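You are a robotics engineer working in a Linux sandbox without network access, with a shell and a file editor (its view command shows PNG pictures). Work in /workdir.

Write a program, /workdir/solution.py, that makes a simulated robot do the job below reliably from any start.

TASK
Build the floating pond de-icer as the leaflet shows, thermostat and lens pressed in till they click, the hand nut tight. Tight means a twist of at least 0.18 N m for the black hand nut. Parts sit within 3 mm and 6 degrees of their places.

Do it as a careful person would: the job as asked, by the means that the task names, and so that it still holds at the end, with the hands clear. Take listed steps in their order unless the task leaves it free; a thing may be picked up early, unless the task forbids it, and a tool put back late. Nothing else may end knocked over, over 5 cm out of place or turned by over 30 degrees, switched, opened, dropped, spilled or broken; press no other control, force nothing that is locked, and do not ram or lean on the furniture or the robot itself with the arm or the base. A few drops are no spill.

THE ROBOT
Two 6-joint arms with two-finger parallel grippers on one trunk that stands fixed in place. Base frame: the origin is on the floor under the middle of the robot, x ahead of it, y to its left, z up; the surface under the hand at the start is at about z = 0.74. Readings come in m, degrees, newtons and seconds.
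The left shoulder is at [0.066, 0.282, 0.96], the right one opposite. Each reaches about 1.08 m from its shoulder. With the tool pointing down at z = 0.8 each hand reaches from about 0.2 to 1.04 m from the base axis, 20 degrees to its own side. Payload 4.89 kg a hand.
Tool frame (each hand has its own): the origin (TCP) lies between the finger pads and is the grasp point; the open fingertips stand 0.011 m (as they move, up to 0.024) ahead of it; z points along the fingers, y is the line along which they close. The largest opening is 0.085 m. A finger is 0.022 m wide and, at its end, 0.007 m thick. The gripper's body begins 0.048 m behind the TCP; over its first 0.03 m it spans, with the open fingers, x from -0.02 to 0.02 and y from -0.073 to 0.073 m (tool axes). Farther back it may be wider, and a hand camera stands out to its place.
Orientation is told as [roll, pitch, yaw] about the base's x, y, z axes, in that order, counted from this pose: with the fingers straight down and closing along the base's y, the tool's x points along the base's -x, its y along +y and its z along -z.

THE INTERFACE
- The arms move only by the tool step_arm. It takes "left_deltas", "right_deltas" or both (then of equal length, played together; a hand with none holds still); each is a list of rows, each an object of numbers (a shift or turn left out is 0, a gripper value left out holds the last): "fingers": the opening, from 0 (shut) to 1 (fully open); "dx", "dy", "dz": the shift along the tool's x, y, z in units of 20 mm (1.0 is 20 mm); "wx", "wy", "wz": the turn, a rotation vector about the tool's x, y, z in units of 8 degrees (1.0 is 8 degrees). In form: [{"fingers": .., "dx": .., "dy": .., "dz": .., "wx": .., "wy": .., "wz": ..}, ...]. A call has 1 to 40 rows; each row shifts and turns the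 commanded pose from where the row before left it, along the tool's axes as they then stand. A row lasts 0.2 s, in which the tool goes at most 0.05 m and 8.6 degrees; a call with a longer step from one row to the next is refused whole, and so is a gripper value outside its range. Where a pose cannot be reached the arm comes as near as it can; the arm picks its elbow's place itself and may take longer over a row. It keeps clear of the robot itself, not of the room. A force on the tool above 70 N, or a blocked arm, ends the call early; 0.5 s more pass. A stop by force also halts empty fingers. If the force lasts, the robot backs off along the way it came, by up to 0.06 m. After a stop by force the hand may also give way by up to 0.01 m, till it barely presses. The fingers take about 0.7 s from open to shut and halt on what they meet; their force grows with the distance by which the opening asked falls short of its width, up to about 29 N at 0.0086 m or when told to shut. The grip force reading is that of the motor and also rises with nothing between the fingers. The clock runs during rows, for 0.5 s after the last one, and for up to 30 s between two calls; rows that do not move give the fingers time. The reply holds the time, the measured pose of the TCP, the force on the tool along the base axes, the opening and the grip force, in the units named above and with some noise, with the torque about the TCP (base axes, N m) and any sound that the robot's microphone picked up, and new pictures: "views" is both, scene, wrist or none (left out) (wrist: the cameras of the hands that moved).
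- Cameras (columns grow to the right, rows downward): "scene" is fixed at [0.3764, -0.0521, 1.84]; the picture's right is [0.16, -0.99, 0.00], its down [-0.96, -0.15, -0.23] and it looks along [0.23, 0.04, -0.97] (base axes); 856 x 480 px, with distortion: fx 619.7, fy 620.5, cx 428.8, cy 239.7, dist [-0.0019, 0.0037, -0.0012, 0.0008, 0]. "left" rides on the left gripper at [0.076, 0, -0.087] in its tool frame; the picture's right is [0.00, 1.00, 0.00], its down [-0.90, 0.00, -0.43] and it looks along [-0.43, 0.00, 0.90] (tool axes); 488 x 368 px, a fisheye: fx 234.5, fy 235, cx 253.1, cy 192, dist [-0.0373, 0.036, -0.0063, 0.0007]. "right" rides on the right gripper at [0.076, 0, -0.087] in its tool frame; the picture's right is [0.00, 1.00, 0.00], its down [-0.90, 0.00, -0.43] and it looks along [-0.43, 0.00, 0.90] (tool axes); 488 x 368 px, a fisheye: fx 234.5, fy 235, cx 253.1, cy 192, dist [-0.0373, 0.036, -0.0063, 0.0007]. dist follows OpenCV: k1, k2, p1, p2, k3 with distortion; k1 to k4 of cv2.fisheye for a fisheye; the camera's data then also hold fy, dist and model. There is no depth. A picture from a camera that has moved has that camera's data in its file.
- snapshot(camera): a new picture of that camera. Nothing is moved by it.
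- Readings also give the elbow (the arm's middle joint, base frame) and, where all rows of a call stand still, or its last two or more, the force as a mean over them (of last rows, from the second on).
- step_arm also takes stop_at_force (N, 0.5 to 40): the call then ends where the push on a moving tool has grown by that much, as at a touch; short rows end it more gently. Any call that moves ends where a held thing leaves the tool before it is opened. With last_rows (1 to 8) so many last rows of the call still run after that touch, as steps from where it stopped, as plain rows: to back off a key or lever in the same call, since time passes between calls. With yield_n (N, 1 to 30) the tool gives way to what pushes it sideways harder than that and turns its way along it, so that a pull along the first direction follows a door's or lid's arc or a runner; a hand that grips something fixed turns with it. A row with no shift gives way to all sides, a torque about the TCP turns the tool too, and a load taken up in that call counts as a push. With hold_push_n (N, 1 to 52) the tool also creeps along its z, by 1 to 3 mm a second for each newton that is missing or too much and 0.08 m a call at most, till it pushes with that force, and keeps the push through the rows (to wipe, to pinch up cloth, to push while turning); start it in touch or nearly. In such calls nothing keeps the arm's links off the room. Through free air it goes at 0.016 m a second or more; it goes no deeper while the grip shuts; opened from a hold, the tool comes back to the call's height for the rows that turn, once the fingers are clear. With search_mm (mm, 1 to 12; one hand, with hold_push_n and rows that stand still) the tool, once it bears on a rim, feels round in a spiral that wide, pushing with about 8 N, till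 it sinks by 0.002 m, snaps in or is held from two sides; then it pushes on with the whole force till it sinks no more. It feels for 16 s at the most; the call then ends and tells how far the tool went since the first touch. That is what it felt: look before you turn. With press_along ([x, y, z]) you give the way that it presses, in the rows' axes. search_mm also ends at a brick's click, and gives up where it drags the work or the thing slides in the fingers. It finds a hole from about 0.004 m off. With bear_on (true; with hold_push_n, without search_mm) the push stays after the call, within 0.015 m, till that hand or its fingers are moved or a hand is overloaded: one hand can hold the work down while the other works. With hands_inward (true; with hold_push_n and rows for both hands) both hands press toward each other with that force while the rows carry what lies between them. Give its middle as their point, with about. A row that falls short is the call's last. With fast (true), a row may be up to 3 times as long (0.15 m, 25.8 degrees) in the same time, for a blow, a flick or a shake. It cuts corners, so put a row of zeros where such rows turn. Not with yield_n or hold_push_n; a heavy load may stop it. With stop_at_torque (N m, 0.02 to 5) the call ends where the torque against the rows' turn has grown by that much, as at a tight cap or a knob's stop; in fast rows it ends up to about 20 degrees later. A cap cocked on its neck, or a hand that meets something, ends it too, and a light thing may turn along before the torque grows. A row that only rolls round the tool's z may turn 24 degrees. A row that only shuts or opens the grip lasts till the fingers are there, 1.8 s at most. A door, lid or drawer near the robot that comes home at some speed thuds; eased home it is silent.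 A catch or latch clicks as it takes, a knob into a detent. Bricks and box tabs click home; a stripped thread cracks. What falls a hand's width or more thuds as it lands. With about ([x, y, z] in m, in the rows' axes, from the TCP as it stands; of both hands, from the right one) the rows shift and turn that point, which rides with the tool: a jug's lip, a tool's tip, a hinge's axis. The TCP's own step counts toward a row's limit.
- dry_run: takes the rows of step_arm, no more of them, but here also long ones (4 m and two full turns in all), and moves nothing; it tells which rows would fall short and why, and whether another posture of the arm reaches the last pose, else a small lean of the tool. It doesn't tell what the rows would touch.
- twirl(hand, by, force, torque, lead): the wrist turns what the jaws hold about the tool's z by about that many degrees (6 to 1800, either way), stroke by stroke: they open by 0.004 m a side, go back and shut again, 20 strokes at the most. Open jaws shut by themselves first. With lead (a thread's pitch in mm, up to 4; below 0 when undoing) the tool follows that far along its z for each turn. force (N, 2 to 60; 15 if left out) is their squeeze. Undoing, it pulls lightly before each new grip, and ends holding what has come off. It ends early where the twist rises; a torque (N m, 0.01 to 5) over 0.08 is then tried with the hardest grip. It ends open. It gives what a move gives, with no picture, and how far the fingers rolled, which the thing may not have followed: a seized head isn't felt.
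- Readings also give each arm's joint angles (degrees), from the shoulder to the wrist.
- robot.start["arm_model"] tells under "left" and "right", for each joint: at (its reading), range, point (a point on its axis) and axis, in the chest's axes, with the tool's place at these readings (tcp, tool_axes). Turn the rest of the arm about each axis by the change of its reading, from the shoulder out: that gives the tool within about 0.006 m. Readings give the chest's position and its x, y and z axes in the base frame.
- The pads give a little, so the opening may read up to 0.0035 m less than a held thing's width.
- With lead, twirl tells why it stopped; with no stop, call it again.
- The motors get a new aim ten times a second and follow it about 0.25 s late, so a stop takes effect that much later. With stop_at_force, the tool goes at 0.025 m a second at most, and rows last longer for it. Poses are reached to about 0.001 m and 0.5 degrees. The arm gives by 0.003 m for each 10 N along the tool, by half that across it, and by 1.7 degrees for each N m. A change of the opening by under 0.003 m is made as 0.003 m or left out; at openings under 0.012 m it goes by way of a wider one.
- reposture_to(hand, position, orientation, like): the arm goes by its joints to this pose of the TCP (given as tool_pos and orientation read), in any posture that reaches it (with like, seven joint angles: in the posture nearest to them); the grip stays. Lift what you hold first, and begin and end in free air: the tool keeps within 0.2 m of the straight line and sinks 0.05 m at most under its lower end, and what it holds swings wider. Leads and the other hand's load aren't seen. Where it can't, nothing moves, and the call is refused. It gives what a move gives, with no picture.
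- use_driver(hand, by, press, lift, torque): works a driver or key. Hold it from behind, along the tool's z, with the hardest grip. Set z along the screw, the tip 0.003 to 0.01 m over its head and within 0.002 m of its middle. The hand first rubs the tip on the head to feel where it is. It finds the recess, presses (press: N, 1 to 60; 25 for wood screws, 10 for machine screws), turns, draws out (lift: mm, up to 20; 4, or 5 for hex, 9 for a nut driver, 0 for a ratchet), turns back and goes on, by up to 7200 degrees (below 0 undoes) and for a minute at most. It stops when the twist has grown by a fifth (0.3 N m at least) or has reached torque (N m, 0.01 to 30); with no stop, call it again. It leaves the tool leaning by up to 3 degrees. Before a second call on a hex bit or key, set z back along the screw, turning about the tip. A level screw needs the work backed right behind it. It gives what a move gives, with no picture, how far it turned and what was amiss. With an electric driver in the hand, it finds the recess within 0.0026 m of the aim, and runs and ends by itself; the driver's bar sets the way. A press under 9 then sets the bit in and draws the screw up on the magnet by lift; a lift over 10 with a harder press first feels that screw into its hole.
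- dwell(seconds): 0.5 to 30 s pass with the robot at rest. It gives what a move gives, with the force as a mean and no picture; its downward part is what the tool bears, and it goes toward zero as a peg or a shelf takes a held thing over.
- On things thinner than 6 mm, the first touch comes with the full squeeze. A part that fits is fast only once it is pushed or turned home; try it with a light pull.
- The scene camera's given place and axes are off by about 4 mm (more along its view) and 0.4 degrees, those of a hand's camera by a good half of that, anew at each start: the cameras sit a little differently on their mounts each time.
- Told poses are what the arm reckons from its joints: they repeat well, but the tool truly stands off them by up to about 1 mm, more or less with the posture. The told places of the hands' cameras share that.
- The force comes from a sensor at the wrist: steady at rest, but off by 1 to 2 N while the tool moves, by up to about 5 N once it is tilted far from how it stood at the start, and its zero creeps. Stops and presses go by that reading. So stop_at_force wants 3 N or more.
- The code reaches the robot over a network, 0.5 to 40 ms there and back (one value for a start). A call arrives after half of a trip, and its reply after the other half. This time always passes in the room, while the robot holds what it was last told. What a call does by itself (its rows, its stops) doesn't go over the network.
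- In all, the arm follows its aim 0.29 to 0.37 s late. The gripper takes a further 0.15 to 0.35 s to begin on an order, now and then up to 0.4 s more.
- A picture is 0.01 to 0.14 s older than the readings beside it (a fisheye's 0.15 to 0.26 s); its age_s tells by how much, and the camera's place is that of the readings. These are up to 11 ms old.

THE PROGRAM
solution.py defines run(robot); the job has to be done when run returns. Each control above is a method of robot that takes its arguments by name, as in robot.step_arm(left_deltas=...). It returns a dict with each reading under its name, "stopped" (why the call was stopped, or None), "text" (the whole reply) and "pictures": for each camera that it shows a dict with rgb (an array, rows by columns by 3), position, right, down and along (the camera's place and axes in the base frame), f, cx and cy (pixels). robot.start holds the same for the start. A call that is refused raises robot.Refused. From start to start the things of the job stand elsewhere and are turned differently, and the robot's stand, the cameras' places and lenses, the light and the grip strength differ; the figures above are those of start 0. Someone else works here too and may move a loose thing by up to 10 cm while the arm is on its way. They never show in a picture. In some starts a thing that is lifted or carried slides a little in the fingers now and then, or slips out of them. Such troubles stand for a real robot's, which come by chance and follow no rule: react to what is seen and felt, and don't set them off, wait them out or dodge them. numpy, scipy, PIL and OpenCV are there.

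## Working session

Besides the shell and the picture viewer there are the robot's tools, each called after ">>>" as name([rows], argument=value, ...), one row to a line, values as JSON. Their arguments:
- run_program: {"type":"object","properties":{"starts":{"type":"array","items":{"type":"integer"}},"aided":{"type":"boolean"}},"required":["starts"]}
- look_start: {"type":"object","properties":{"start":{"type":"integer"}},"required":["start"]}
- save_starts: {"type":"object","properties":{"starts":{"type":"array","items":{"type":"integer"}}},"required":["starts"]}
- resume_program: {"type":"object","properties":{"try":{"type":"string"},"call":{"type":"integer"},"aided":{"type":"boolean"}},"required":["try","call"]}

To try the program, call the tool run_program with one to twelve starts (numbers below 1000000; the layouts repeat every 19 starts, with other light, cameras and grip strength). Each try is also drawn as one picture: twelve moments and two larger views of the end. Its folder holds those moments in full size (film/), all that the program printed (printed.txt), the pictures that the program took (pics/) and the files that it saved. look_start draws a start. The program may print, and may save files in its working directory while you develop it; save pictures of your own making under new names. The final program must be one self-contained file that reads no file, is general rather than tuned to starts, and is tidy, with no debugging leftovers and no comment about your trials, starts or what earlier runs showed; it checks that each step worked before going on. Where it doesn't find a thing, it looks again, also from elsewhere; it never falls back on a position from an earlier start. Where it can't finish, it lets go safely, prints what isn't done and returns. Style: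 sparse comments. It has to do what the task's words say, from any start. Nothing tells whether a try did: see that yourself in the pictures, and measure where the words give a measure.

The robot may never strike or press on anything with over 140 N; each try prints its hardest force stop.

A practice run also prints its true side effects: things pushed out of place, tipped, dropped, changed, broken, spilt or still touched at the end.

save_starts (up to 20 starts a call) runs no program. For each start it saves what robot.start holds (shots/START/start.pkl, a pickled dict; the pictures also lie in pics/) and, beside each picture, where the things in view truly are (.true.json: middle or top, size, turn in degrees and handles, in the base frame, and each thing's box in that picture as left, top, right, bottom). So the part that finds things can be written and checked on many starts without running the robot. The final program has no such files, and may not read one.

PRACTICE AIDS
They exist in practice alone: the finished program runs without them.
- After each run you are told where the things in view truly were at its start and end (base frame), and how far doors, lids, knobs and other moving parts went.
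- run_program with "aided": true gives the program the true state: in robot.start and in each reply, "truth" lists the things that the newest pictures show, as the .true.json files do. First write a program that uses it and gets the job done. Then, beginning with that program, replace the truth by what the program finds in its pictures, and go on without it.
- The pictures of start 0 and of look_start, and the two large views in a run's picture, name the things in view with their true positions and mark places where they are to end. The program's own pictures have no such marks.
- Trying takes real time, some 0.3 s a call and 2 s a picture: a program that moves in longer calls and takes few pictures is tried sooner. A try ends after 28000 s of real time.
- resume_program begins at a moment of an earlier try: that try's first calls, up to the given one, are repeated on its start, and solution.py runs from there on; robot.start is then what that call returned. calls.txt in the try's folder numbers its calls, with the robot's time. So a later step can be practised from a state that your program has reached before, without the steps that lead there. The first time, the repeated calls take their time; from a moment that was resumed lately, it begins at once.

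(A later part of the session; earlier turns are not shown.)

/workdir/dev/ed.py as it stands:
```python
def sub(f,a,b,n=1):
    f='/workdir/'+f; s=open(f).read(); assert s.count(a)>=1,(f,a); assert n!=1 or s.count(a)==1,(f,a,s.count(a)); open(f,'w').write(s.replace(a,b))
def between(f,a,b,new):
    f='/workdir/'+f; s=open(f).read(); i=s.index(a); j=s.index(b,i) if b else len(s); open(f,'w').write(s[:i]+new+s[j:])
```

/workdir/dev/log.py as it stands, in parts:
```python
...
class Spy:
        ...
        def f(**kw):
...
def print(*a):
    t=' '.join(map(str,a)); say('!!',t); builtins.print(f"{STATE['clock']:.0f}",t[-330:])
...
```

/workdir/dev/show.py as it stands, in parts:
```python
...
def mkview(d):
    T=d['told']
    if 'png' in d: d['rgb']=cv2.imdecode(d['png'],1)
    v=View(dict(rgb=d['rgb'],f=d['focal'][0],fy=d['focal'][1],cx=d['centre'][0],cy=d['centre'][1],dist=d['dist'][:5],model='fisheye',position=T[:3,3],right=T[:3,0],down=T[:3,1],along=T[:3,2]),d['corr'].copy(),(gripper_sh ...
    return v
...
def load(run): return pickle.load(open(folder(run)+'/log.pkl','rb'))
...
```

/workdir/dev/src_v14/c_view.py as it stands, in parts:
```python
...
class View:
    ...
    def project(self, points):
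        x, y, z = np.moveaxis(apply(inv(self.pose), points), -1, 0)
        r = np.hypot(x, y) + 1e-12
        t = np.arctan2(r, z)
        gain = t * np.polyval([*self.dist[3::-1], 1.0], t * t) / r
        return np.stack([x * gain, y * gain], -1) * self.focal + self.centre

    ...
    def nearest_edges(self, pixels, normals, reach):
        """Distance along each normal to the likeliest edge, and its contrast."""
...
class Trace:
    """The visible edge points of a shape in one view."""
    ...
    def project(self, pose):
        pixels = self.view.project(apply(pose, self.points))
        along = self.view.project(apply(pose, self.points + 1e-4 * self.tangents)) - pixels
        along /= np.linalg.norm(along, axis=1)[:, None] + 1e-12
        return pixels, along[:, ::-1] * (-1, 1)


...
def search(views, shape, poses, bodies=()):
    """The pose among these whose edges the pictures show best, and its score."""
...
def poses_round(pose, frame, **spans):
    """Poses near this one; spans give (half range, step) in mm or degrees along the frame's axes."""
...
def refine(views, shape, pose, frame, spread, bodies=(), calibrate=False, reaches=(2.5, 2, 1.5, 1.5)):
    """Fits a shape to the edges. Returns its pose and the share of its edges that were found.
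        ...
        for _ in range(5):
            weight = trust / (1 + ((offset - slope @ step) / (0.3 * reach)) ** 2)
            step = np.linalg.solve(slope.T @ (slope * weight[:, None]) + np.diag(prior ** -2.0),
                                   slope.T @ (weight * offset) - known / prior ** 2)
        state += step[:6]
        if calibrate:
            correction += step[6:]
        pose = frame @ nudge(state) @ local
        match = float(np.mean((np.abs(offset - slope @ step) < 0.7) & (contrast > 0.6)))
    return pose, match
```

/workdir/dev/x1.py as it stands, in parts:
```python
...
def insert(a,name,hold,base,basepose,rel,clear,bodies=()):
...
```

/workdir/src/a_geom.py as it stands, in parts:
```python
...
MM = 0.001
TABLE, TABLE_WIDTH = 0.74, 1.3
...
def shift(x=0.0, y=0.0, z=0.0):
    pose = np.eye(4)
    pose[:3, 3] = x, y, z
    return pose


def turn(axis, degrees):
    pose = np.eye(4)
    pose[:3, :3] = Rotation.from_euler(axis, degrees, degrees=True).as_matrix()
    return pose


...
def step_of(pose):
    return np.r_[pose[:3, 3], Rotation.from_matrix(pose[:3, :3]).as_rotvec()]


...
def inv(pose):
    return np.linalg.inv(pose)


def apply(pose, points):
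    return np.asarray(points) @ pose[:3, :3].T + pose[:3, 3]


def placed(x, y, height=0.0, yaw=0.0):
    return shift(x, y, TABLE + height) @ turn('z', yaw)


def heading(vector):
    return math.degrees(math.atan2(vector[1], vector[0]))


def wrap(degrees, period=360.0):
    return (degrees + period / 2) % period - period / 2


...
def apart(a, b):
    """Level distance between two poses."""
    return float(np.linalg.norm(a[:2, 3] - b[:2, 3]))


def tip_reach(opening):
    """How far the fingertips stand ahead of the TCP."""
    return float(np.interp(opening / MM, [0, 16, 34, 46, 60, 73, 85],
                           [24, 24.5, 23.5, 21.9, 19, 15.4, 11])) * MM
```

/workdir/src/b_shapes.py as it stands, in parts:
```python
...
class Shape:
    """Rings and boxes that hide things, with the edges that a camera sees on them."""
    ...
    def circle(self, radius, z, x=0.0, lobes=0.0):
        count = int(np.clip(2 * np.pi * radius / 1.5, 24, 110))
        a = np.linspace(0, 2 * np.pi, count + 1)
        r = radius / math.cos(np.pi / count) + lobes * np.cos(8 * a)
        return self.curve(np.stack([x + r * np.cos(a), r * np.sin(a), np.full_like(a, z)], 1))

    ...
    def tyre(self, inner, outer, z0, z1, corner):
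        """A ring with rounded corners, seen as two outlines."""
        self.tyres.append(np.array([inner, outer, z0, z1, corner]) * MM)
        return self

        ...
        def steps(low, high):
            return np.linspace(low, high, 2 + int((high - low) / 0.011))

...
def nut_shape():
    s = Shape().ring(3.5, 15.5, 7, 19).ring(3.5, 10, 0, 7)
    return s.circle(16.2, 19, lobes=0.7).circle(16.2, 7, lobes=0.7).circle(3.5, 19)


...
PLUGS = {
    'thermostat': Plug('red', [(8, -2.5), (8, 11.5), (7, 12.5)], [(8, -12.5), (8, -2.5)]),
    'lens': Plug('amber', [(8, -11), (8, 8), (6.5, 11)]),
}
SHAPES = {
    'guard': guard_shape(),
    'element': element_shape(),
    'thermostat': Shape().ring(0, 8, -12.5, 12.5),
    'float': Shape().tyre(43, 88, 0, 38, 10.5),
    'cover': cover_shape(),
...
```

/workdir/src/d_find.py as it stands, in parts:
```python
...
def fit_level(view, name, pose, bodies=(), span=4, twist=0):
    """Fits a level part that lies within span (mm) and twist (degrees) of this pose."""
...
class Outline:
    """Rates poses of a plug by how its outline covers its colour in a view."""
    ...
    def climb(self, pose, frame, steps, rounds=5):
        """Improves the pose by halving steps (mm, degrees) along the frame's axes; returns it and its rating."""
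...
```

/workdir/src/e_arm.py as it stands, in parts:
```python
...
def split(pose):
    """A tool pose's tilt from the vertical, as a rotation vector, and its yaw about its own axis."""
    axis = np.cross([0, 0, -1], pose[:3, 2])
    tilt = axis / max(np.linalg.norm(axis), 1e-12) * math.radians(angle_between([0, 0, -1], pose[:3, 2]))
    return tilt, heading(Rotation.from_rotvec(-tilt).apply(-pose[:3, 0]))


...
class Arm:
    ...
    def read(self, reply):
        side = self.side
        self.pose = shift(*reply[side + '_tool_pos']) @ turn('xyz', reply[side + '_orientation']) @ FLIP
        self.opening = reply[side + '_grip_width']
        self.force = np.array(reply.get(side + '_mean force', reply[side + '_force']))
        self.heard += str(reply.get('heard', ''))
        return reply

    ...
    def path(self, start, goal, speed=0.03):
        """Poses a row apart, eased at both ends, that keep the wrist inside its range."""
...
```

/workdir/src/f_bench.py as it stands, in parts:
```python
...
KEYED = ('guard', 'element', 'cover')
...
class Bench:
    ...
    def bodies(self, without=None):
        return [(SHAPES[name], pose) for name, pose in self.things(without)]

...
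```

View /workdir/pics/a.png

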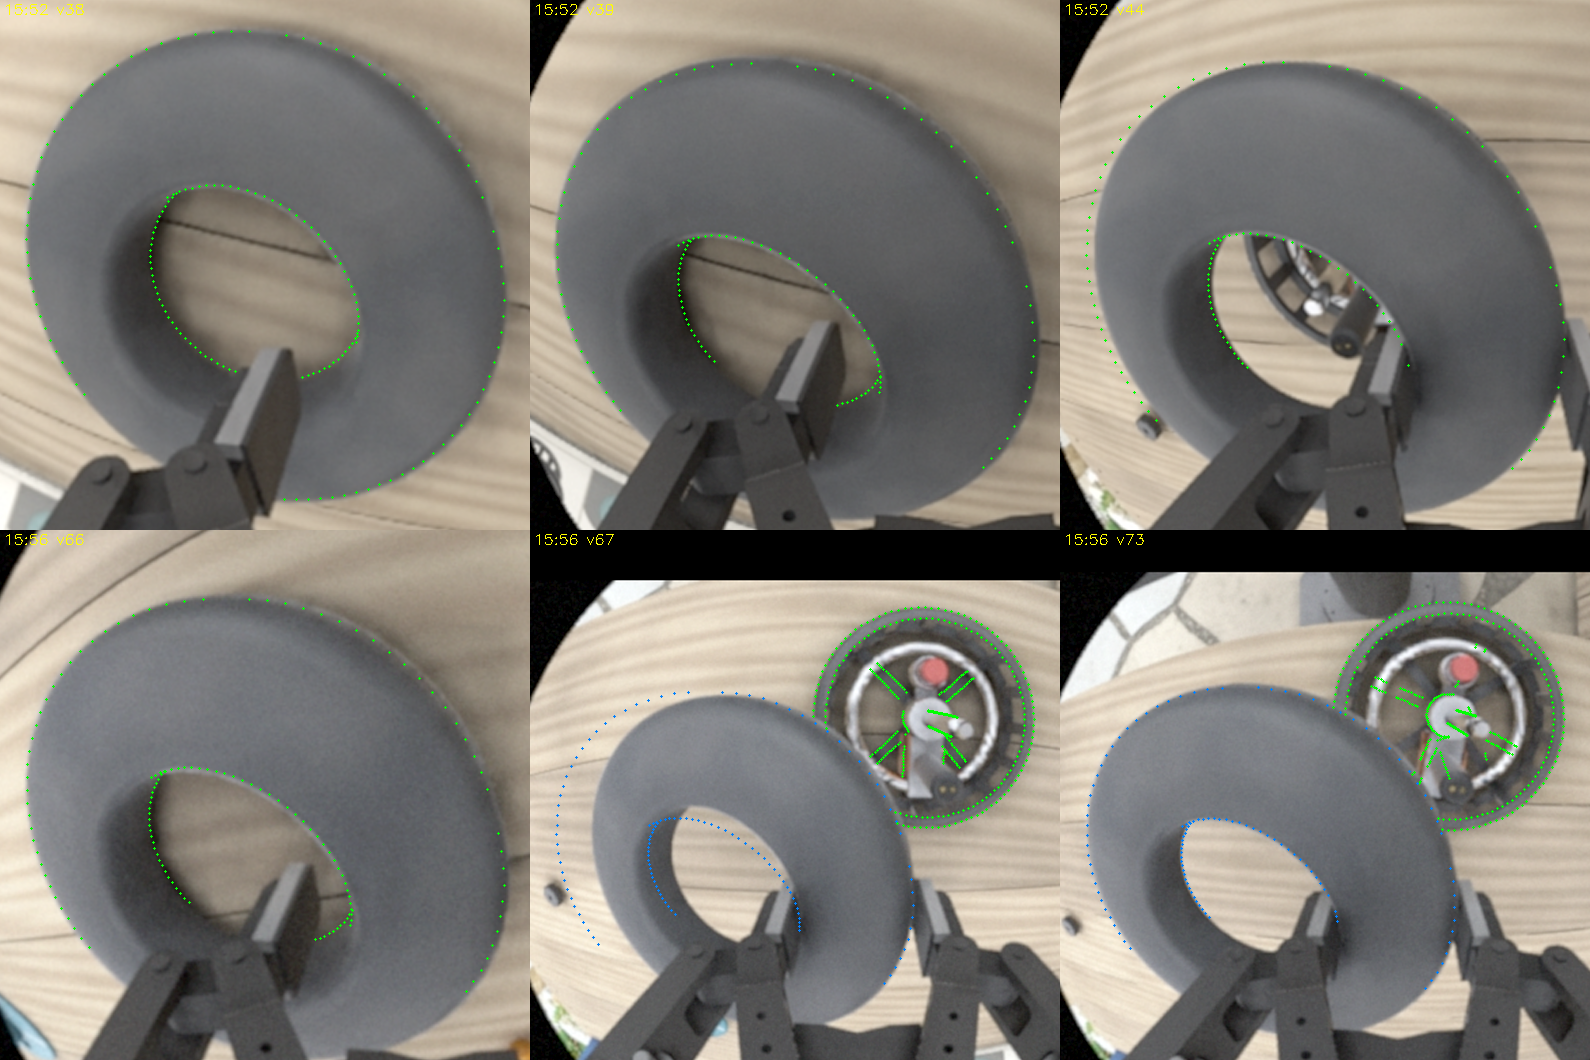

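```bash
cd /workdir && cat > dev/corr.py <<'E'
import sys; sys.path.insert(0,'/workdir/dev')
from show import *
import os
for d in sorted(glob.glob('/workdir/runs/01[345]_*')):
    L=pickle.load(open(d+'/log.pkl','rb')); o={}
    for l in L: o[l[1]['side']]=l[1]
    sizes={n:t['size'] for l in L for n,t in l[1]['truth'].items()}
    print(d[-11:],*[f"{s[0]} {np.round(o[s]['corr']*np.array([1000]*3+[57.3]*3),1)} f{o[s]['focal'][0]:.0f} k{o[s]['dist'][0]:.3f}" for s in ('left','right')],sizes['float'],sizes['guard'])
E
python3 dev/corr.py; grep -h -e ' fit float' runs/015_start52/trace.txt | cut -c1-150
```

```text
013_start38 l [-0.8 -0.5 -0.8 -0.6  0.2  0.3] f234 k-0.037 r [ 1.5 -0.  -1.8 -0.2 -0.  -0.1] f234 k-0.037 [0.176, 0.176, 0.038] [0.146, 0.146, 0.101]
013_start39 l [ 2.2 -0.6 -4.1 -0.6  0.3  0.2] f234 k-0.037 r [-2.2  2.1 -5.8  0.   0.1  0.2] f234 k-0.037 [0.176, 0.176, 0.038] [0.146, 0.146, 0.101]
014_start40 l [ 0.   2.2  0.8 -0.2  0.   0.2] f234 k-0.037 r [-0.7  1.1 -6.4 -0.2  0.1  0.2] f234 k-0.037 [0.176, 0.176, 0.038] [0.146, 0.146, 0.101]
014_start41 l [-0.6  0.6 -5.1 -0.4 -0.   0.3] f234 k-0.037 r [ 3.5  0.1 -2.3 -0.3 -0.1 -0.1] f234 k-0.037 [0.176, 0.176, 0.038] [0.146, 0.146, 0.101]
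014_start42 l [-0.4  2.  -2.5 -0.4  0.1  0. ] f234 k-0.037 r [-0.   1.5 -2.1 -0.6  0.4 -0.1] f234 k-0.037 [0.176, 0.176, 0.038] [0.146, 0.146, 0.101]
014_start43 l [-1.1 -1.2 -4.5 -0.6  0.3 -0.1] f234 k-0.037 r [ 0.5 -1.  -0.6 -0.2  0.1 -0.1] f234 k-0.037 [0.176, 0.176, 0.038] [0.146, 0.146, 0.101]
014_start44 l [-0.1  2.1 -3.2 -0.2  0.4 -0.1] f234 k-0.037 r [ 2.4  1.3 -1.1 -0.2  0.1 -0.4] f234 k-0.037 [0.176, 0.176, 0.038] [0.146, 0.146, 0.101]
014_start45 l [-0.1  0.3  2.  -0.3 -0.3  0.5] f234 k-0.037 r [-1.  -0.2 -2.9 -0.4  0.  -0.2] f234 k-0.037 [0.176, 0.176, 0.038] [0.146, 0.146, 0.101]
014_start46 l [ 0.2 -1.8 -6.  -0.2  0.5 -0.3] f234 k-0.037 r [-0.3  0.4 -2.8 -0.1 -0.2  0.3] f234 k-0.037 [0.176, 0.176, 0.038] [0.146, 0.146, 0.101]
014_start47 l [-0.8  2.3 -4.5 -0.   0.1  0.2] f234 k-0.037 r [-1.  -1.1 -2.6 -0.2  0.1  0.1] f234 k-0.037 [0.176, 0.176, 0.038] [0.146, 0.146, 0.101]
015_start48 l [-0.5  1.3 -5.2 -0.1  0.1  0.1] f234 k-0.037 r [-2.7  0.5 -1.6 -0.4  0.2  0.2] f234 k-0.037 [0.176, 0.176, 0.038] [0.146, 0.146, 0.101]
015_start49 l [-1.   1.2  5.4  0.2  0.2  0.3] f234 k-0.037 r [ 0.5  1.   4.3 -0.5 -0.3  0.5] f234 k-0.037 [0.176, 0.176, 0.038] [0.146, 0.146, 0.101]
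015_start50 l [ 0.9  0.2 -1.7 -0.3  0.1 -0. ] f234 k-0.037 r [-0.8  0.4  1.5 -0.4  0.1  0.3] f234 k-0.037 [0.176, 0.176, 0.038] [0.146, 0.146, 0.101]
015_start51 l [ 0.5 -0.9 -4.9  0.2  0.1  0.1] f234 k-0.037 r [ 2.1  2.   0.1 -0.7 -0.   0.1] f234 k-0.037 [0.176, 0.176, 0.038] [0.146, 0.146, 0.101]
015_start52 l [ 0.4 -0.   0.8 -0.2 -0.5  0.1] f234 k-0.037 r [ 4.   2.3 -1.4 -0.1 -0.2  0.3] f234 k-0.037 [0.176, 0.176, 0.038] [0.146, 0.146, 0.101]
015_start53 l [ 0.3 -0.6  1.8  0.2  0.2 -0.3] f234 k-0.037 r [-1.7  2.3 -4.3 -0.3 -0.4 -0.2] f234 k-0.037 [0.176, 0.176, 0.038] [0.146, 0.146, 0.101]
015_start54 l [-0.4  3.8 -8.4 -0.2  0.2 -0.4] f234 k-0.037 r [ 0.8 -1.6 -3.3 -0.2 -0.2  0.2] f234 k-0.037 [0.176, 0.176, 0.038] [0.146, 0.146, 0.101]
015_start55 l [ 0.5  2.1 -0.2 -0.3 -0.  -0.2] f234 k-0.037 r [-1.7 -0.3 -0.1 -0.  -0.1  0.1] f234 k-0.037 [0.176, 0.176, 0.038] [0.146, 0.146, 0.101]
015_start56 l [ 1.6 -1.7 -6.8 -0.  -0.   0. ] f234 k-0.037 r [ 0.8  1.7 -6.1 -0.5  0.1 -0.1] f234 k-0.037 [0.176, 0.176, 0.038] [0.146, 0.146, 0.101]
015_start65 l [ 2.9 -1.2 -3.2 -0.3 -0.1 -0.4] f234 k-0.037 r [ 0.5  2.   0.3 -0.3 -0.1 -0. ] f234 k-0.037 [0.176, 0.176, 0.038] [0.146, 0.146, 0.101]
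  281.8   v37 fit float (762.6,332.9,0.0) yaw -0.0 tilt 0.0 m 0.79 moved 6.3  | true (763,334,19) yaw -50 tilt 0
  285.3   v38 fit float (762.5,332.0,0.0) yaw -0.0 tilt 0.0 m 0.49 moved 0.9  | true (763,334,19) yaw -50 tilt 0
  289.4   v39 fit float (763.6,331.9,0.0) yaw -0.0 tilt 0.0 m 0.25 moved 1.1  | true (763,334,19) yaw -50 tilt 0
  297.2   v40 fit float (762.5,333.0,0.0) yaw -0.0 tilt 0.0 m 0.80 moved 7.8  | true (763,334,19) yaw -50 tilt 0
  300.6   v41 fit float (762.6,332.4,0.0) yaw -0.0 tilt 0.0 m 0.54 moved 0.6  | true (763,334,19) yaw -50 tilt 0
  304.8   v42 fit float (763.0,330.7,0.0) yaw -0.0 tilt 0.0 m 0.47 moved 1.7  | true (763,334,19) yaw -50 tilt 0
  413.3   v45 fit float (541.0,331.2,0.0) yaw 0.0 tilt 0.0 m 0.76 moved 6.9  | true (541,331,19) yaw -69 tilt 0
  416.7   v46 fit float (540.7,330.3,0.0) yaw 0.0 tilt 0.0 m 0.46 moved 0.9  | true (541,331,19) yaw -69 tilt 0
  420.8   v47 fit float (541.2,329.1,0.0) yaw 0.0 tilt 0.0 m 0.50 moved 1.3  | true (541,331,19) yaw -69 tilt 0
```

```bash
cd /workdir && cat > dev/ba.py <<'E'
import sys; sys.path.insert(0,'/workdir/dev')
from show import *
from scipy.optimize import least_squares
import copy
def collect(run,side):
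    L=load(run); obs=[]; groups={}
    for i,l in enumerate(L):
        d=l[1]
        if d['side']!=side or d['load']: continue
        v=mkview(d); v.correction=[x[1]['corr'] for x in L if x[1]['side']==side][-1].copy()
        for n in ('guard','element','cover','float','nut'):
            t=d['truth'].get(n)
            if not t or t['tilt']>0 or t['foot_top_z'][0]>0.742: continue
            if n=='guard' and any(m=='element' and p[2,3]>TABLE+.005 for m,p in d['things']): continue
            pose=placed(*t['centre'][:2],0,t['yaw']+90)
            if np.linalg.norm(v.pose[:3,3]-pose[:3,3])>0.33: continue
            p,m=fit_level(v,n,pose,(),3,5*(n!='float')*(1+3.5*(n=='nut')))
            if m<0.24: continue
            tr=Trace(v,SHAPES[n],p,[])
            if len(tr.points)<60: continue
            px,nm=tr.project(p); off,con=v.nearest_edges(px,nm,2.5); k=con>0.8
            key=(n,*np.round(t['centre'][:2],3),t['yaw']); groups.setdefault(key,(len(groups),p))
            obs.append((v,n,groups[key][0],tr.points[k],(px+nm*off[:,None])[k],nm[k]))
    return obs,[g[1] for g in groups.values()]
def solve(obs,poses,free,names):
    obs=[o for o in obs if o[1] in names]; c0=obs[0][0].correction.copy(); f0=obs[0][0].focal.copy(); ce=obs[0][0].centre.copy(); d0=list(obs[0][0].dist)
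    U=np.array([MM]*3+[np.pi/180]*3)
    def res(x,raw=False):
        R=[]; e=x[6:10]*free
        for v,n,g,pts,px,nm in obs:
            v.correction=x[:6]*U; v.focal=f0*(1+e[0]/100); v.centre=ce+e[1:3]; v.dist=[d0[0]+e[3]/100]+d0[1:]
            s=x[10+3*g:13+3*g]; P=shift(s[0]*MM,s[1]*MM)@poses[g]@turn('z',s[2])
            R.append(((v.project(apply(P,pts))-px)*nm).sum(1))
        if raw: return R
        return np.concatenate(R+[x[10:]*0.05,x[6:10]*0.01])
    x=np.r_[c0/U,np.zeros(4+3*len(poses))]
    r=least_squares(res,x,loss='soft_l1',f_scale=0.3,diff_step=None,x_scale=1.0,max_nfev=12)
    R=res(r.x,True)
    for v,*_ in obs: v.correction=c0.copy(); v.focal=f0; v.centre=ce; v.dist=d0
    by={n:np.round(np.mean(np.abs(np.concatenate([q for q,o in zip(R,obs) if o[1]==n])).clip(0,1.5)),2) for n in {o[1] for o in obs}}
    return np.round(r.x[:10],2).tolist(),round(r.cost),{k[:2]:float(v) for k,v in by.items()}
if __name__=='__main__':
  for a in sys.argv[1:]:
    run,side=a.split('/'); obs,poses=collect(run,side); print(a,len(obs),np.round(obs[0][0].correction*np.array([1000]*3+[57.3]*3),1))
    for free in ([0,0,0,0],[1,0,0,0],[1,1,1,1]): print('   ',*solve(obs,poses,np.array(free),('guard','element','cover','nut','float')))
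E
time python3 dev/ba.py 15:52/left 15:52/right 15:54/left 15:56/right 15:49/left 15:49/right
```

```text
15:52/left 33 [ 0.4 -0.   0.8 -0.2 -0.5  0.1]
    [0.1, 0.18, 1.92, -0.09, -0.41, -0.03, -0.0, -0.0, 0.0, -0.0] 1097 {'fl': 0.58, 'el': 0.37, 'gu': 0.61, 'co': 0.58}
    [-0.12, -0.03, 3.26, -0.13, -0.35, -0.04, -0.57, 0.0, 0.0, 0.0] 1086 {'fl': 0.55, 'el': 0.37, 'gu': 0.62, 'co': 0.58}
    [0.0, -0.04, 3.29, -0.05, -0.26, -0.03, -0.7, 0.49, -0.36, 0.2] 1082 {'fl': 0.55, 'el': 0.37, 'gu': 0.61, 'co': 0.58}
15:52/right 34 [ 4.   2.3 -1.4 -0.1 -0.2  0.3]
    [2.8, 2.27, -0.84, -0.0, 0.04, -0.04, -0.0, -0.0, 0.0, 0.0] 1136 {'el': 0.41, 'gu': 0.55, 'nu': 0.81, 'co': 0.44}
    [2.8, 2.3, -1.58, 0.02, 0.04, -0.04, 0.35, -0.0, 0.0, 0.0] 1129 {'el': 0.41, 'gu': 0.55, 'nu': 0.8, 'co': 0.44}
    [2.78, 2.34, -1.51, -0.13, -0.03, -0.05, 0.29, -0.32, 0.62, 0.05] 1127 {'el': 0.41, 'gu': 0.55, 'nu': 0.8, 'co': 0.44}
15:54/left 12 [-0.4  3.8 -8.4 -0.2  0.2 -0.4]
    [0.22, 2.49, -7.52, -0.44, 0.03, -0.35, -0.0, -0.0, -0.0, 0.0] 458 {'fl': 0.48, 'gu': 0.65}
    [0.24, 2.21, -6.08, -0.5, 0.03, -0.34, -0.62, -0.0, 0.0, 0.0] 455 {'fl': 0.49, 'gu': 0.64}
    [0.53, 2.57, -6.52, -0.33, 0.77, -0.23, -0.67, 3.27, -0.35, 0.56] 448 {'fl': 0.45, 'gu': 0.64}
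15:56/right 79 [ 0.8  1.7 -6.1 -0.5  0.1 -0.1]
    [0.51, 1.73, -5.64, -0.44, 0.18, -0.03, -0.0, 0.0, -0.0, -0.0] 2876 {'nu': 0.88, 'fl': 0.75, 'el': 0.4, 'gu': 0.61, 'co': 0.46}
    [0.53, 1.74, -5.75, -0.44, 0.17, -0.03, 0.05, 0.0, -0.0, 0.0] 2876 {'nu': 0.88, 'fl': 0.75, 'el': 0.4, 'gu': 0.61, 'co': 0.46}
    [0.5, 1.78, -5.98, -0.51, 0.11, -0.04, 0.19, -0.27, 0.33, -0.13] 2873 {'nu': 0.89, 'fl': 0.75, 'el': 0.4, 'gu': 0.61, 'co': 0.46}
15:49/left 10 [-1.   1.2  5.4  0.2  0.2  0.3]
    [-0.54, -0.21, 6.62, -0.1, 0.08, 0.17, 0.0, -0.0, -0.0, -0.0] 345 {'fl': 0.48, 'el': 0.2, 'gu': 0.63}
    [-0.12, -0.6, 8.55, -0.2, -0.03, 0.18, -0.9, 0.0, -0.0, -0.0] 336 {'fl': 0.47, 'el': 0.2, 'gu': 0.62}
    [0.16, -0.06, 9.79, -1.47, 0.21, 0.37, -1.75, 1.21, 5.48, 0.52] 323 {'fl': 0.48, 'el': 0.2, 'gu': 0.59}
15:49/right 39 [ 0.5  1.   4.3 -0.5 -0.3  0.5]
    [-0.02, 0.57, 5.15, -0.52, -0.23, 0.33, 0.0, -0.0, 0.0, -0.0] 1623 {'nu': 0.97, 'fl': 0.77, 'el': 0.43, 'gu': 0.62, 'co': 0.61}
    [-0.02, 0.61, 4.85, -0.51, -0.23, 0.33, 0.12, -0.0, -0.0, 0.0] 1621 {'nu': 0.97, 'fl': 0.77, 'el': 0.42, 'gu': 0.62, 'co': 0.61}
    [-0.17, 0.67, 5.47, -0.49, -0.48, 0.31, -0.32, -1.19, -0.0, 0.32] 1611 {'nu': 0.96, 'fl': 0.77, 'el': 0.43, 'gu': 0.62, 'co': 0.6}
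real	0m47.727s
user	1m0.245s
sys	0m0.740s
```

```bash
cd /workdir && cat > dev/tune.py <<'E'
import sys; sys.path.insert(0,'/workdir/dev')
from show import *
def views_of(name,runs):
    out=[]
    for run in runs:
        L=load(run)
        for i,l in enumerate(L):
            d=l[1]; t=d['truth'].get(name)
            if l[2] and l[2][-1][0]==name and not d['load'] and t and t['tilt']==0 and t['foot_top_z'][0]<0.742:
                out.append((f'{run}/{i}',mkview(d),l[2][-1][1],t))
    return out
RUNS=[f'14:{s}' for s in range(40,48)]+[f'15:{s}' for s in (48,49,50,51,52,53,54,55,56,65)]
def rate(V,shape,twist=0):
    M=[];E=[];R=[]
    for tag,v,p,t in V:
        q,m=refine([v],shape,p,shift(*p[:3,3]),[3,3,0,0,0,4*twist],(),reaches=(2.5,2,1.5))
        M.append(m); E.append(np.linalg.norm(q[:2,3]-t['centre'][:2])*1000)
    return np.mean(M),np.min(M),np.mean(E),np.max(E)
def descend(V,make,x,steps,twist=0,rounds=3):
    x=np.array(x,float); f=lambda x:rate(V,make(*x),twist); best=f(x); print(x,np.round(best,3))
    for r in range(rounds):
        for k in range(len(x)):
            for s in (1,-1):
                while True:
                    y=x.copy(); y[k]+=s*steps[k]/(1+(r>0)); b=f(y)
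                    if b[0]>best[0]+1e-3: x,best=y,b
                    else: break
        print(x,np.round(best,3),flush=True)
if __name__=='__main__':
    V=views_of('float',RUNS); print(len(V))
    descend(V,lambda *x:Shape().tyre(*x),[43,88,0,38,10.5],[.6,.6,1,1,1])
E
time python3 dev/tune.py; python3 dev/ov.py 400 15:49/49,50,51,53 15:55/45,46,47,49
```

```text
69
[43.  88.   0.  38.  10.5] [0.695 0.442 1.409 3.409]
[43.6 88.   0.  38.   9.5] [0.714 0.489 1.4   3.271]
[43.6 87.7  0.5 38.   9.5] [0.733 0.453 1.37  3.271]
[43.6 87.7  0.5 38.   9.5] [0.733 0.453 1.37  3.271]
real	0m36.413s
user	0m35.941s
sys	0m0.236s
```

View /workdir/pics/a.png

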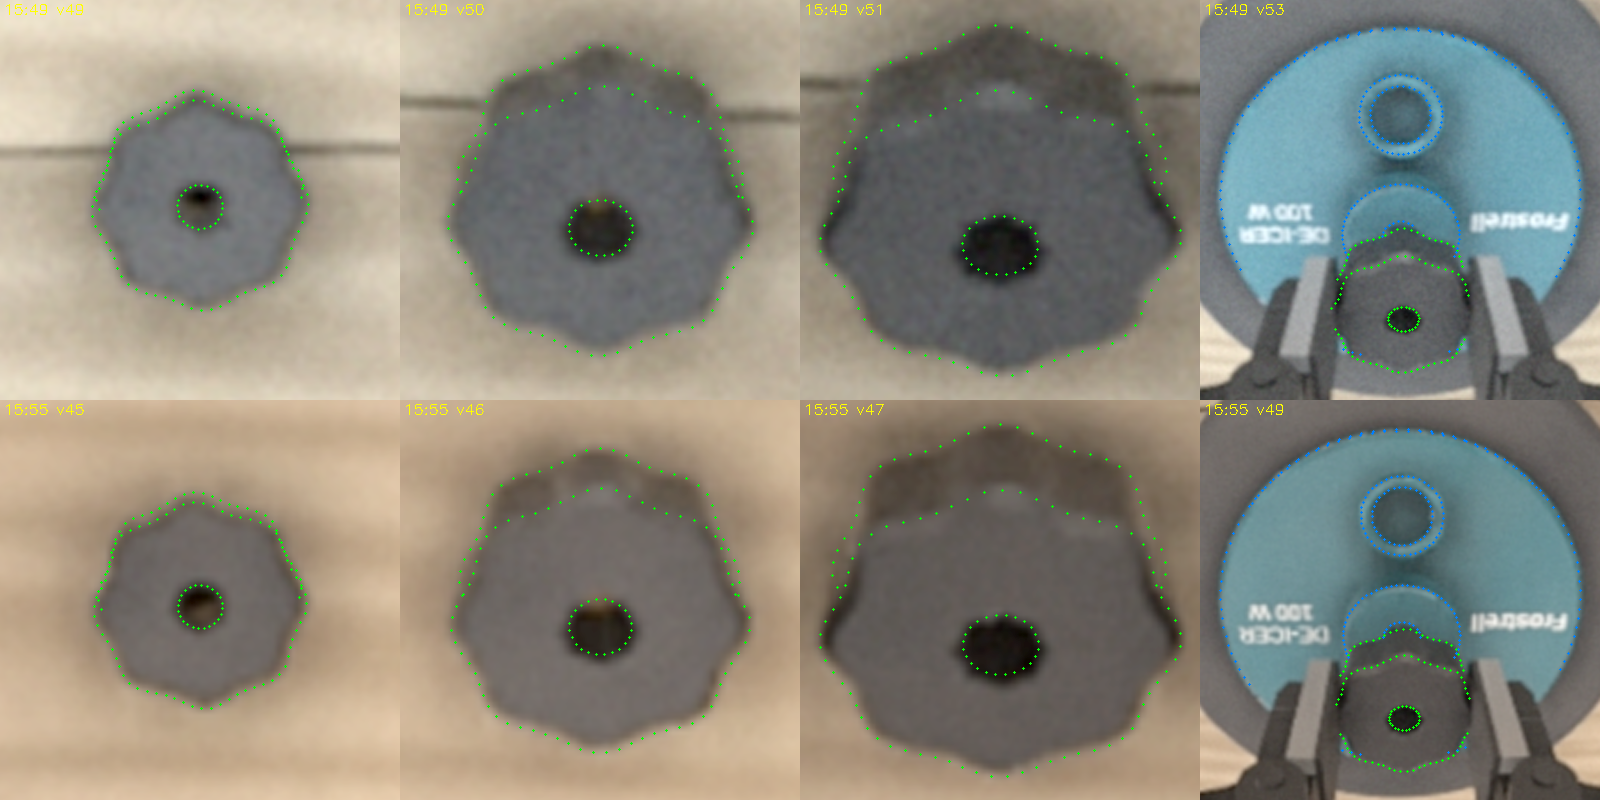

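```bash
cd /workdir && python3 - <<'E'
exec(open('dev/ed.py').read())
sub('src/b_shapes.py',"tyre(43, 88, 0, 38, 10.5)","tyre(43.5, 87.8, 0.5, 38, 9.5)")
sub('src/b_shapes.py',".circle(16.2, 7, lobes=0.7).circle(3.5, 19)",".circle(16.2, 7, lobes=0.7).circle(3.8, 19)")
sub('src/c_view.py','''        match = float(np.mean((np.abs(offset - slope @ step) < 0.7) & (contrast > 0.6)))
''','''        found = (np.abs(offset - slope @ step) < 0.7) & (contrast > 0.6)
        match = found.mean()
        if spread[5]:
            # round edges fit at any turn, so the others have to fit as well
            match = min(match, np.average(found, weights=np.abs(slope[:, 5]) + 1e-9))
''')
E
cat > dev/t_yaw.py <<'E'
import sys,collections; sys.path.insert(0,'/workdir/dev')
from show import *
from tune import RUNS
G=collections.defaultdict(list); B=collections.defaultdict(list); rng=np.random.default_rng(0)
for run in RUNS[int(sys.argv[1])::2]:
    for i,l in enumerate(load(run)):
        d=l[1]; fits={n:p for n,p in l[2] if n in KEYED and n!=d['load']}
        for n,p in fits.items():
            t=d['truth'].get(n)
            if not t or not d['corr'].any() or np.linalg.norm(p[:2,3]-t['centre'][:2])>.004: continue
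            v=mkview(d); bodies=[(SHAPES[m],q) for m,q in d['things'] if m!=n]
            if d['load']: bodies.append((SHAPES[d['load']],d['riders'][0]@d['hold']))
            on=[m for m,q in d['things'] if apart(q,p)<.05 and m!=n]
            if n=='guard' and on: continue
            key=(n,'+'.join(m[:2] for m in on),d['load'] or '')
            P=placed(*p[:2,3],p[2,3]-TABLE,t['yaw']+90)
            G[key].append((fit_level(v,n,P,bodies,1,2.5)[1],f'{run}/{i}'))
            a=rng.choice([-1,1])*rng.choice([14,25,35,60,90,130,180]); q,m=fit_level(v,n,P@turn('z',a),bodies,1,5)
            if abs(wrap(heading(q[:3,0])-heading(P[:3,0])))>5: B[key].append((m,f'{run}/{i}@{a}'))
for k in sorted(G):
    g=sorted(G[k]); b=sorted(B[k])[::-1]
    print(k,len(g),'true med %.2f'%g[len(g)//2][0],' '.join('%.2f %s'%x for x in g[:2]),'| wrong',' '.join('%.2f %s'%x for x in b[:3]))
E
cat > dev/t_hold.py <<'E'
import sys,collections; sys.path.insert(0,'/workdir/dev')
from show import *
from tune import RUNS
RISE=dict(element=34.3,float=19,cover=8.4,nut=9.3,thermostat=0,lens=0,guard=50)
G=collections.defaultdict(list)
for run in RUNS:
    for i,l in enumerate(load(run)):
        d=l[1]; n=d['load']
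        if not n or n not in d['truth']: continue
        v=mkview(d); p=d['riders'][0]@d['hold']; t=d['truth'][n]; dz=(t['centre'][2]-p[2,3])*1000-RISE[n]
        F=d['riders'][0]@shift(z=tip_reach(d['opening'])-6*MM)
        if n in PLUGS:
            o=Outline(v,n,p); q,r=o.climb(p,F,[1,.5,0,0,0,0]); m=r/o.full; q2,r=o.climb(q,F,[1,.5,2,0,4,0]); m2=r/o.full
        else:
            free=n!='float'
            q,_=search([v],SHAPES[n],poses_round(p,F,x=(3,1),y=(free,1))); q,m=refine([v],SHAPES[n],q,F,[2,free,0,0,0,3*free])
            q2,m2=refine([v],SHAPES[n],q,F,[3,1,5,2,3,3*free],reaches=(5,4,3,2,1.5))
        s=lambda q:step_of(inv(F)@q@inv(p)@F)*np.array([1000]*3+[57.3]*3)
        row=np.r_[m,s(q)[:2],m2,s(q2)[:5],(q2[2,3]-p[2,3])*1000]
        if abs(dz)>1.8: print('SLID',run,i,n,'dz %.1f tilt %d'%(dz,t['tilt']),np.round(row,2).tolist())
        else: G[n].append(row)
np.set_printoptions(precision=2,suppress=True,linewidth=200)
print('m x y | m2 x y z rx ry | dz')
for n,r in G.items():
    r=np.array(r); print(n,len(r)); print(' mean',r.mean(0)); print(' min ',r.min(0)); print(' max ',r.max(0))
E
(python3 dev/t_yaw.py 0 > /tmp/y0; python3 dev/t_hold.py > /tmp/h) & python3 dev/t_yaw.py 1 > /tmp/y1; wait; cat /tmp/y0 /tmp/y1 /tmp/h
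```

```text
('cover', '', '') 54 true med 0.81 0.52 14:46/45 0.59 14:40/44 | wrong 0.33 15:48/42@-180 0.33 14:40/43@-180 0.30 15:52/63@-14
('cover', 'gu+el+th+fl', 'nut') 16 true med 0.79 0.59 14:46/53 0.64 14:40/55 | wrong 0.64 15:48/52@-180 0.58 14:40/55@-180 0.37 14:42/51@-180
('cover', 'gu+el+th+fl+nu', '') 16 true med 0.75 0.61 14:40/57 0.65 15:48/54 | wrong 0.39 15:52/77@180 0.29 15:52/78@180 0.24 14:42/53@90
('cover', 'gu+el+th+fl+nu', 'lens') 14 true med 0.61 0.25 15:54/70 0.27 14:44/69 | wrong 0.67 14:44/69@90 0.32 14:40/75@-14 0.28 14:42/67@90
('cover', 'gu+el+th+fl+nu+le', '') 7 true med 0.42 0.30 14:40/76 0.32 15:54/71 | wrong 0.33 15:52/93@180 0.23 15:50/78@90 0.15 15:54/71@-14
('element', '', '') 33 true med 0.79 0.59 15:52/18 0.62 15:50/18 | wrong 0.58 14:42/17@-180 0.57 15:48/17@180 0.51 15:48/18@180
('element', 'gu', 'thermostat') 18 true med 0.69 0.57 14:40/34 0.59 14:46/35 | wrong 0.58 15:54/35@180 0.54 14:46/35@90 0.52 14:40/35@180
('element', 'gu+th', '') 9 true med 0.68 0.56 15:52/36 0.61 15:50/36 | wrong 0.65 15:48/36@180 0.59 14:46/36@-180 0.38 15:50/36@14
('element', 'gu+th+fl', 'cover') 15 true med 0.58 0.49 15:52/53 0.50 15:56/101 | wrong 0.45 14:42/45@180 0.44 14:40/45@130 0.41 15:50/48@-180
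('guard', '', '') 24 true med 0.57 0.48 14:46/9 0.48 15:56/9 | wrong 0.62 14:42/11@-90 0.56 14:40/9@90 0.53 15:48/10@180
('guard', '', 'element') 28 true med 0.56 0.40 14:46/21 0.40 14:46/20 | wrong 0.64 15:48/20@-180 0.60 15:54/21@180 0.58 15:54/20@180
('cover', '', '') 27 true med 0.73 0.47 15:49/45 0.51 14:47/47 | wrong 0.35 15:55/39@180 0.34 14:41/42@-180 0.34 15:51/42@-180
('cover', 'gu+el+th+fl', 'nut') 18 true med 0.73 0.54 15:55/49 0.56 15:65/48 | wrong 0.41 15:65/48@180 0.40 14:45/52@14 0.35 14:41/51@-180
('cover', 'gu+el+th+fl+nu', '') 18 true med 0.74 0.59 14:47/57 0.61 14:47/56 | wrong 0.36 14:47/57@-14 0.33 14:47/56@180 0.32 15:49/55@14
('cover', 'gu+el+th+fl+nu', 'lens') 18 true med 0.62 0.31 14:41/67 0.36 14:43/69 | wrong 0.57 15:55/70@180 0.48 14:47/71@180 0.36 14:41/67@-14
('cover', 'gu+el+th+fl+nu+le', '') 9 true med 0.42 0.26 15:55/71 0.36 14:43/70 | wrong 0.39 14:47/72@180 0.36 14:45/69@180 0.19 15:55/71@60
('element', '', '') 34 true med 0.81 0.65 15:51/18 0.66 15:53/27 | wrong 0.57 14:43/18@-180 0.56 15:65/18@180 0.56 14:47/20@-180
('element', 'gu', 'thermostat') 18 true med 0.71 0.58 14:47/38 0.59 15:49/35 | wrong 0.52 14:43/36@14 0.49 15:51/35@25 0.42 14:41/35@-130
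('element', 'gu+th', '') 9 true med 0.74 0.55 14:47/39 0.62 15:49/36 | wrong 0.62 15:55/33@180 0.46 15:49/36@-180 0.38 15:53/46@25
('element', 'gu+th+fl', 'cover') 9 true med 0.60 0.55 15:55/42 0.55 15:65/41 | wrong 0.53 15:53/65@-180 0.53 14:47/48@-35 0.45 15:49/46@-180
('guard', '', '') 24 true med 0.57 0.36 15:53/10 0.44 14:43/11 | wrong 0.55 14:47/11@90 0.55 15:49/11@-180 0.53 15:65/9@90
('guard', '', 'element') 28 true med 0.53 0.35 15:49/21 0.38 15:51/21 | wrong 0.57 14:45/20@180 0.56 14:41/19@90 0.53 14:43/20@-90
SLID 15:52 44 float dz -4.3 tilt 0 [0.23, 0.41, 0.0, 0.6, 0.21, 1.61, -0.44, -1.27, -0.98, -1.02]
SLID 15:53 19 element dz -21.7 tilt 0 [0.3, -4.03, 0.05, 0.38, -6.15, 0.22, 7.99, -0.77, 1.93, -6.89]
SLID 15:53 20 element dz -22.2 tilt 3 [0.37, -2.38, 0.27, 0.4, -5.98, 0.5, 13.41, 0.04, 4.85, -10.89]
SLID 15:53 56 float dz -4.9 tilt 1 [0.22, -0.09, 0.0, 0.65, -1.58, 0.61, 1.04, -1.61, -0.08, -2.87]
SLID 15:56 26 element dz -20.7 tilt 0 [0.29, -2.6, -0.03, 0.37, -3.59, 0.13, 5.06, -0.21, 0.67, -4.68]
SLID 15:56 27 element dz -22.9 tilt 4 [0.32, -2.4, -0.27, 0.4, -6.61, 0.4, 13.9, -0.27, 4.09, -11.67]
SLID 15:56 67 float dz -13.2 tilt 10 [0.2, -0.19, -0.0, 0.2, -0.27, 0.08, 0.74, 1.25, -0.12, 0.7]
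SLID 15:56 68 float dz -13.1 tilt 8 [0.17, 1.9, 0.0, 0.17, 1.66, 0.27, 0.9, 0.31, -0.36, -0.55]
m x y | m2 x y z rx ry | dz
element 56
 mean [ 0.69 -0.13  0.14  0.73  0.6   0.11 -1.57 -0.11 -1.04  1.  ]
 min  [ 0.55 -1.51 -1.04  0.63 -1.39 -1.14 -3.91 -1.73 -3.08 -0.02]
 max  [0.79 0.33 1.83 0.82 2.22 1.81 0.61 0.64 1.78 2.35]
thermostat 36
 mean [ 0.97  0.22  0.32  0.99  0.68  0.21  0.06  0.   -8.92  0.01]
 min  [  0.94  -0.62  -0.81   0.98  -0.    -0.72  -0.13  -0.   -14.25  -0.6 ]
 max  [ 0.99  1.31  1.63  1.    1.67  1.63  0.62  0.   -1.5   0.23]
float 41
 mean [ 0.46 -0.05 -0.    0.64  0.06  0.28 -2.73 -1.05  0.01  1.53]
 min  [ 0.27 -2.38 -0.    0.54 -1.52 -1.43 -5.97 -2.45 -1.22 -0.51]
 max  [ 0.58  1.91  0.    0.77  1.14  2.08 -0.39 -0.42  1.15  3.24]
cover 72
 mean [ 0.55  0.06  0.08  0.7   0.36  0.07 -1.09 -0.01 -0.29  1.09]
 min  [ 0.25 -0.92 -1.09  0.32 -0.65 -1.08 -2.22 -0.69 -2.22  0.03]
 max  [ 0.73  0.88  1.03  0.86  1.3   1.05 -0.05  0.37  0.55  2.21]
nut 34
 mean [ 0.5  -0.19  0.12  0.66 -1.42  0.12  1.98 -0.6  -1.26 -1.97]
 min  [ 0.35 -1.04 -1.31  0.48 -2.33 -1.14  0.78 -2.47 -2.48 -3.31]
 max  [ 0.66  0.36  1.17  0.79 -0.32  1.35  3.33  2.12 -0.23 -0.78]
lens 32
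 mean [ 0.96 -0.    0.01  0.99  0.76  0.12  0.27  0.   -5.73 -0.22]
 min  [ 0.93 -1.   -2.37  0.99 -0.62 -2.   -0.21 -0.   -9.   -1.88]
 max  [ 0.99  1.    2.16  1.    2.24  1.88  1.92  0.   -2.    0.22]
```

```bash
cd /workdir && python3 - <<'E'
exec(open('dev/ed.py').read())
sub('src/c_view.py','''        found = (np.abs(offset - slope @ step) < 0.7) & (contrast > 0.6)
        match = found.mean()
        if spread[5]:
            # round edges fit at any turn, so the others have to fit as well
            match = min(match, np.average(found, weights=np.abs(slope[:, 5]) + 1e-9))
''','''        match = np.mean((np.abs(offset - slope @ step) < 0.7) & (contrast > 0.6))
''')
E
c(){ awk -v a=$2 -v b=$3 '$1>a && $1<b' runs/015_start$1/trace.txt | sed "s/{'stop_at_force': 4.0}//" | cut -c1-160; }; c 50 368 412; echo; c 50 470 495;  echo; c 52 478 515; echo; c 52 595 612; echo; c 52 728 750
```

```text
  372.6   v48 fit element (562.9,0.3,10.0) yaw -1.9 tilt 0.0 m 0.78 moved 0.9  | true (563,0,44) yaw -2 tilt 0
  372.6   v48 hold cover [0.8, 0.4, 0.0, -0.0, -0.0, -0.3] (632.7,-0.7,105.9) yaw -0.6 tilt 0.3  | true (633,-2,114) yaw -6 tilt 1
  377.2   lowered gap 37.1
  377.2   v49 hold cover [-0.2, 0.1, -0.0, -0.0, -0.0, -0.1] (563.8,0.6,105.8) yaw -2.0 tilt 0.3  | true (564,0,114) yaw -8 tilt 1
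  381.7   lowered gap 13.3
  381.7   v50 hold cover [0.4, -0.3, -0.0, -0.0, -0.0, 0.3] (563.2,0.1,82.0) yaw -2.3 tilt 0.4  | true (564,-1,90) yaw -8 tilt 1
  384.4    >> #183 right  r4 ok [] z 108.6 F [-0.1, 0.4, 0.7] Tz 0.05 w 0.0336
  388.3    >> #186 right  r4 ok [] z 108.1 F [0.6, 0.8, -0.2] Tz 0.02 w 0.0336
  392.0    >> #189 right  r3 ok [] z 109.2 F [-0.2, 0.5, -0.1] Tz 0.01 w 0.0336
  396.4    >> #192 right  r7 ok [] z 105.2 F [0.1, 0.4, 0.8] Tz 0.05 w 0.0336
  400.4    >> #195 right  r5 ok [] z 104.9 F [0.8, 0.3, -1.1] Tz 0.03 w 0.0336
  404.2    >> #198 right  r4 ok [] z 107.9 F [0.3, 0.5, -0.7] Tz 0.01 w 0.0336
  408.4    >> #201 right  r5 ok [] z 106.5 F [0.1, 0.4, 0.4] Tz -0.01 w 0.0336

  471.9   v52 fit cover (501.0,-229.8,0.0) yaw -11.8 tilt 0.0 m 0.80 moved 0.4  | true (501,-231,8) yaw -12 tilt 0
  476.1   v53 fit cover (501.0,-229.8,0.0) yaw -12.0 tilt 0.0 m 0.68 moved 0.0  | true (501,-231,8) yaw -12 tilt 0
  480.7   picked (501.1,-229.9,49.6) yaw -12.1 tilt 0.1 w 0.0339
  480.7 find_work #249 right element 0.03829999999999999
  485.8   v54 fit element (565.8,-0.4,10.0) yaw -1.6 tilt 0.0 m 0.69 moved 3.0  | true (566,-2,44) yaw -2 tilt 0
  485.8   v54 hold cover [0.2, 0.6, -0.0, -0.0, 0.0, -0.3] (632.2,-1.0,107.4) yaw -1.7 tilt 0.3  | true (632,-2,116) yaw -2 tilt 0
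  490.4   lowered gap 38.9
  490.4   v55 hold cover [-0.3, -0.6, -0.0, 0.0, 0.0, 0.4] (566.0,-0.7,107.6) yaw -2.1 tilt 0.3  | true (566,-1,116) yaw -2 tilt 0

  478.2   v53 fit element (524.7,102.6,10.0) yaw -0.3 tilt 0.0 m 0.65 moved 1.7  | true (525,101,44) yaw 0 tilt 0
  478.2   v53 hold cover [0.1, 0.2, 0.0, -0.0, -0.0, 0.2] (593.9,102.4,107.6) yaw -1.1 tilt 0.4  | true (594,101,116) yaw 4 tilt 0
  482.6   lowered gap 38.4
  482.6   v54 hold cover [0.2, 0.2, 0.0, -0.0, -0.0, -2.5] (524.9,102.5,107.1) yaw 2.4 tilt 0.2  | true (525,101,115) yaw 10 tilt 1
  487.2   lowered gap 13.6
  487.2   v55 hold cover [0.1, -0.1, 0.0, 0.0, -0.0, -2.2] (524.9,102.4,82.3) yaw 2.0 tilt 0.3  | true (525,102,90) yaw 8 tilt 1
  489.7    >> #252 right  r3 ok [] z 110.6 F [0.2, 0.1, 0.1] Tz 0.01 w 0.0331
  493.8    >> #255 right  r5 ok [] z 109.2 F [0.2, -0.2, -0.7] Tz 0.0 w 0.0331
  497.9    >> #258 right  r6 ok [] z 107.5 F [0.0, -0.5, 0.8] Tz 0.0 w 0.0331
  501.6    >> #261 right  r4 ok [] z 107.5 F [0.2, -0.5, 0.2] Tz 0.01 w 0.0331
  505.3    >> #264 right  r4 ok [] z 107.7 F [0.3, -0.2, 0.9] Tz 0.0 w 0.0331
  509.3    >> #267 right  r5 ok [] z 106.1 F [-0.1, -0.1, -0.2] Tz -0.01 w 0.0331
  513.1    >> #270 right  r4 ok [] z 108.0 F [0.4, -0.4, -0.2] Tz 0.01 w 0.0331

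  595.5   lowered gap 38.0
  595.5   v60 hold cover [-0.2, -0.2, -0.0, 0.0, -0.0, 0.0] (527.2,100.8,106.7) yaw 0.1 tilt 0.3  | true (527,100,115) yaw 6 tilt 1
  603.8   lowered gap 15.1
  603.8   v61 hold cover [0.1, 0.0, -0.0, 0.0, -0.0, 0.0] (528.0,101.2,83.8) yaw 1.7 tilt 0.3  | true (528,100,92) yaw 8 tilt 1
  607.0    >> #332 right  r7 ok [] z 107.0 F [0.1, 0.4, -0.7] Tz 0.02 w 0.0334
  611.0    >> #335 right  r5 ok [] z 106.6 F [0.0, -0.2, 0.0] Tz 0.01 w 0.0334

  731.1   v69 fit element (530.4,100.5,10.0) yaw -0.4 tilt 0.0 m 0.79 moved 2.8  | true (530,100,44) yaw 0 tilt 0
  731.1   v69 hold cover [0.6, 0.8, -0.0, -0.0, -0.0, -0.2] (597.1,101.9,107.2) yaw 0.3 tilt 0.2  | true (597,101,115) yaw 1 tilt 0
  735.6   lowered gap 38.2
  735.6   v70 hold cover [-0.1, 0.1, -0.0, -0.0, -0.0, 0.2] (530.9,101.1,106.9) yaw -0.4 tilt 0.2  | true (530,100,115) yaw 0 tilt 0
  740.2   lowered gap 14.0
  740.2   v71 hold cover [-0.1, -0.0, -0.0, 0.0, -0.0, -0.1] (530.7,100.7,82.7) yaw -0.3 tilt 0.2  | true (530,100,91) yaw 0 tilt 0
  744.0    >> #424 right  r9 ok [] z 98.4 F [0.5, -0.2, 0.1] Tz 0.02 w 0.0338
  744.0   lowered gap 0.6
  747.8 mount #426 nut
```

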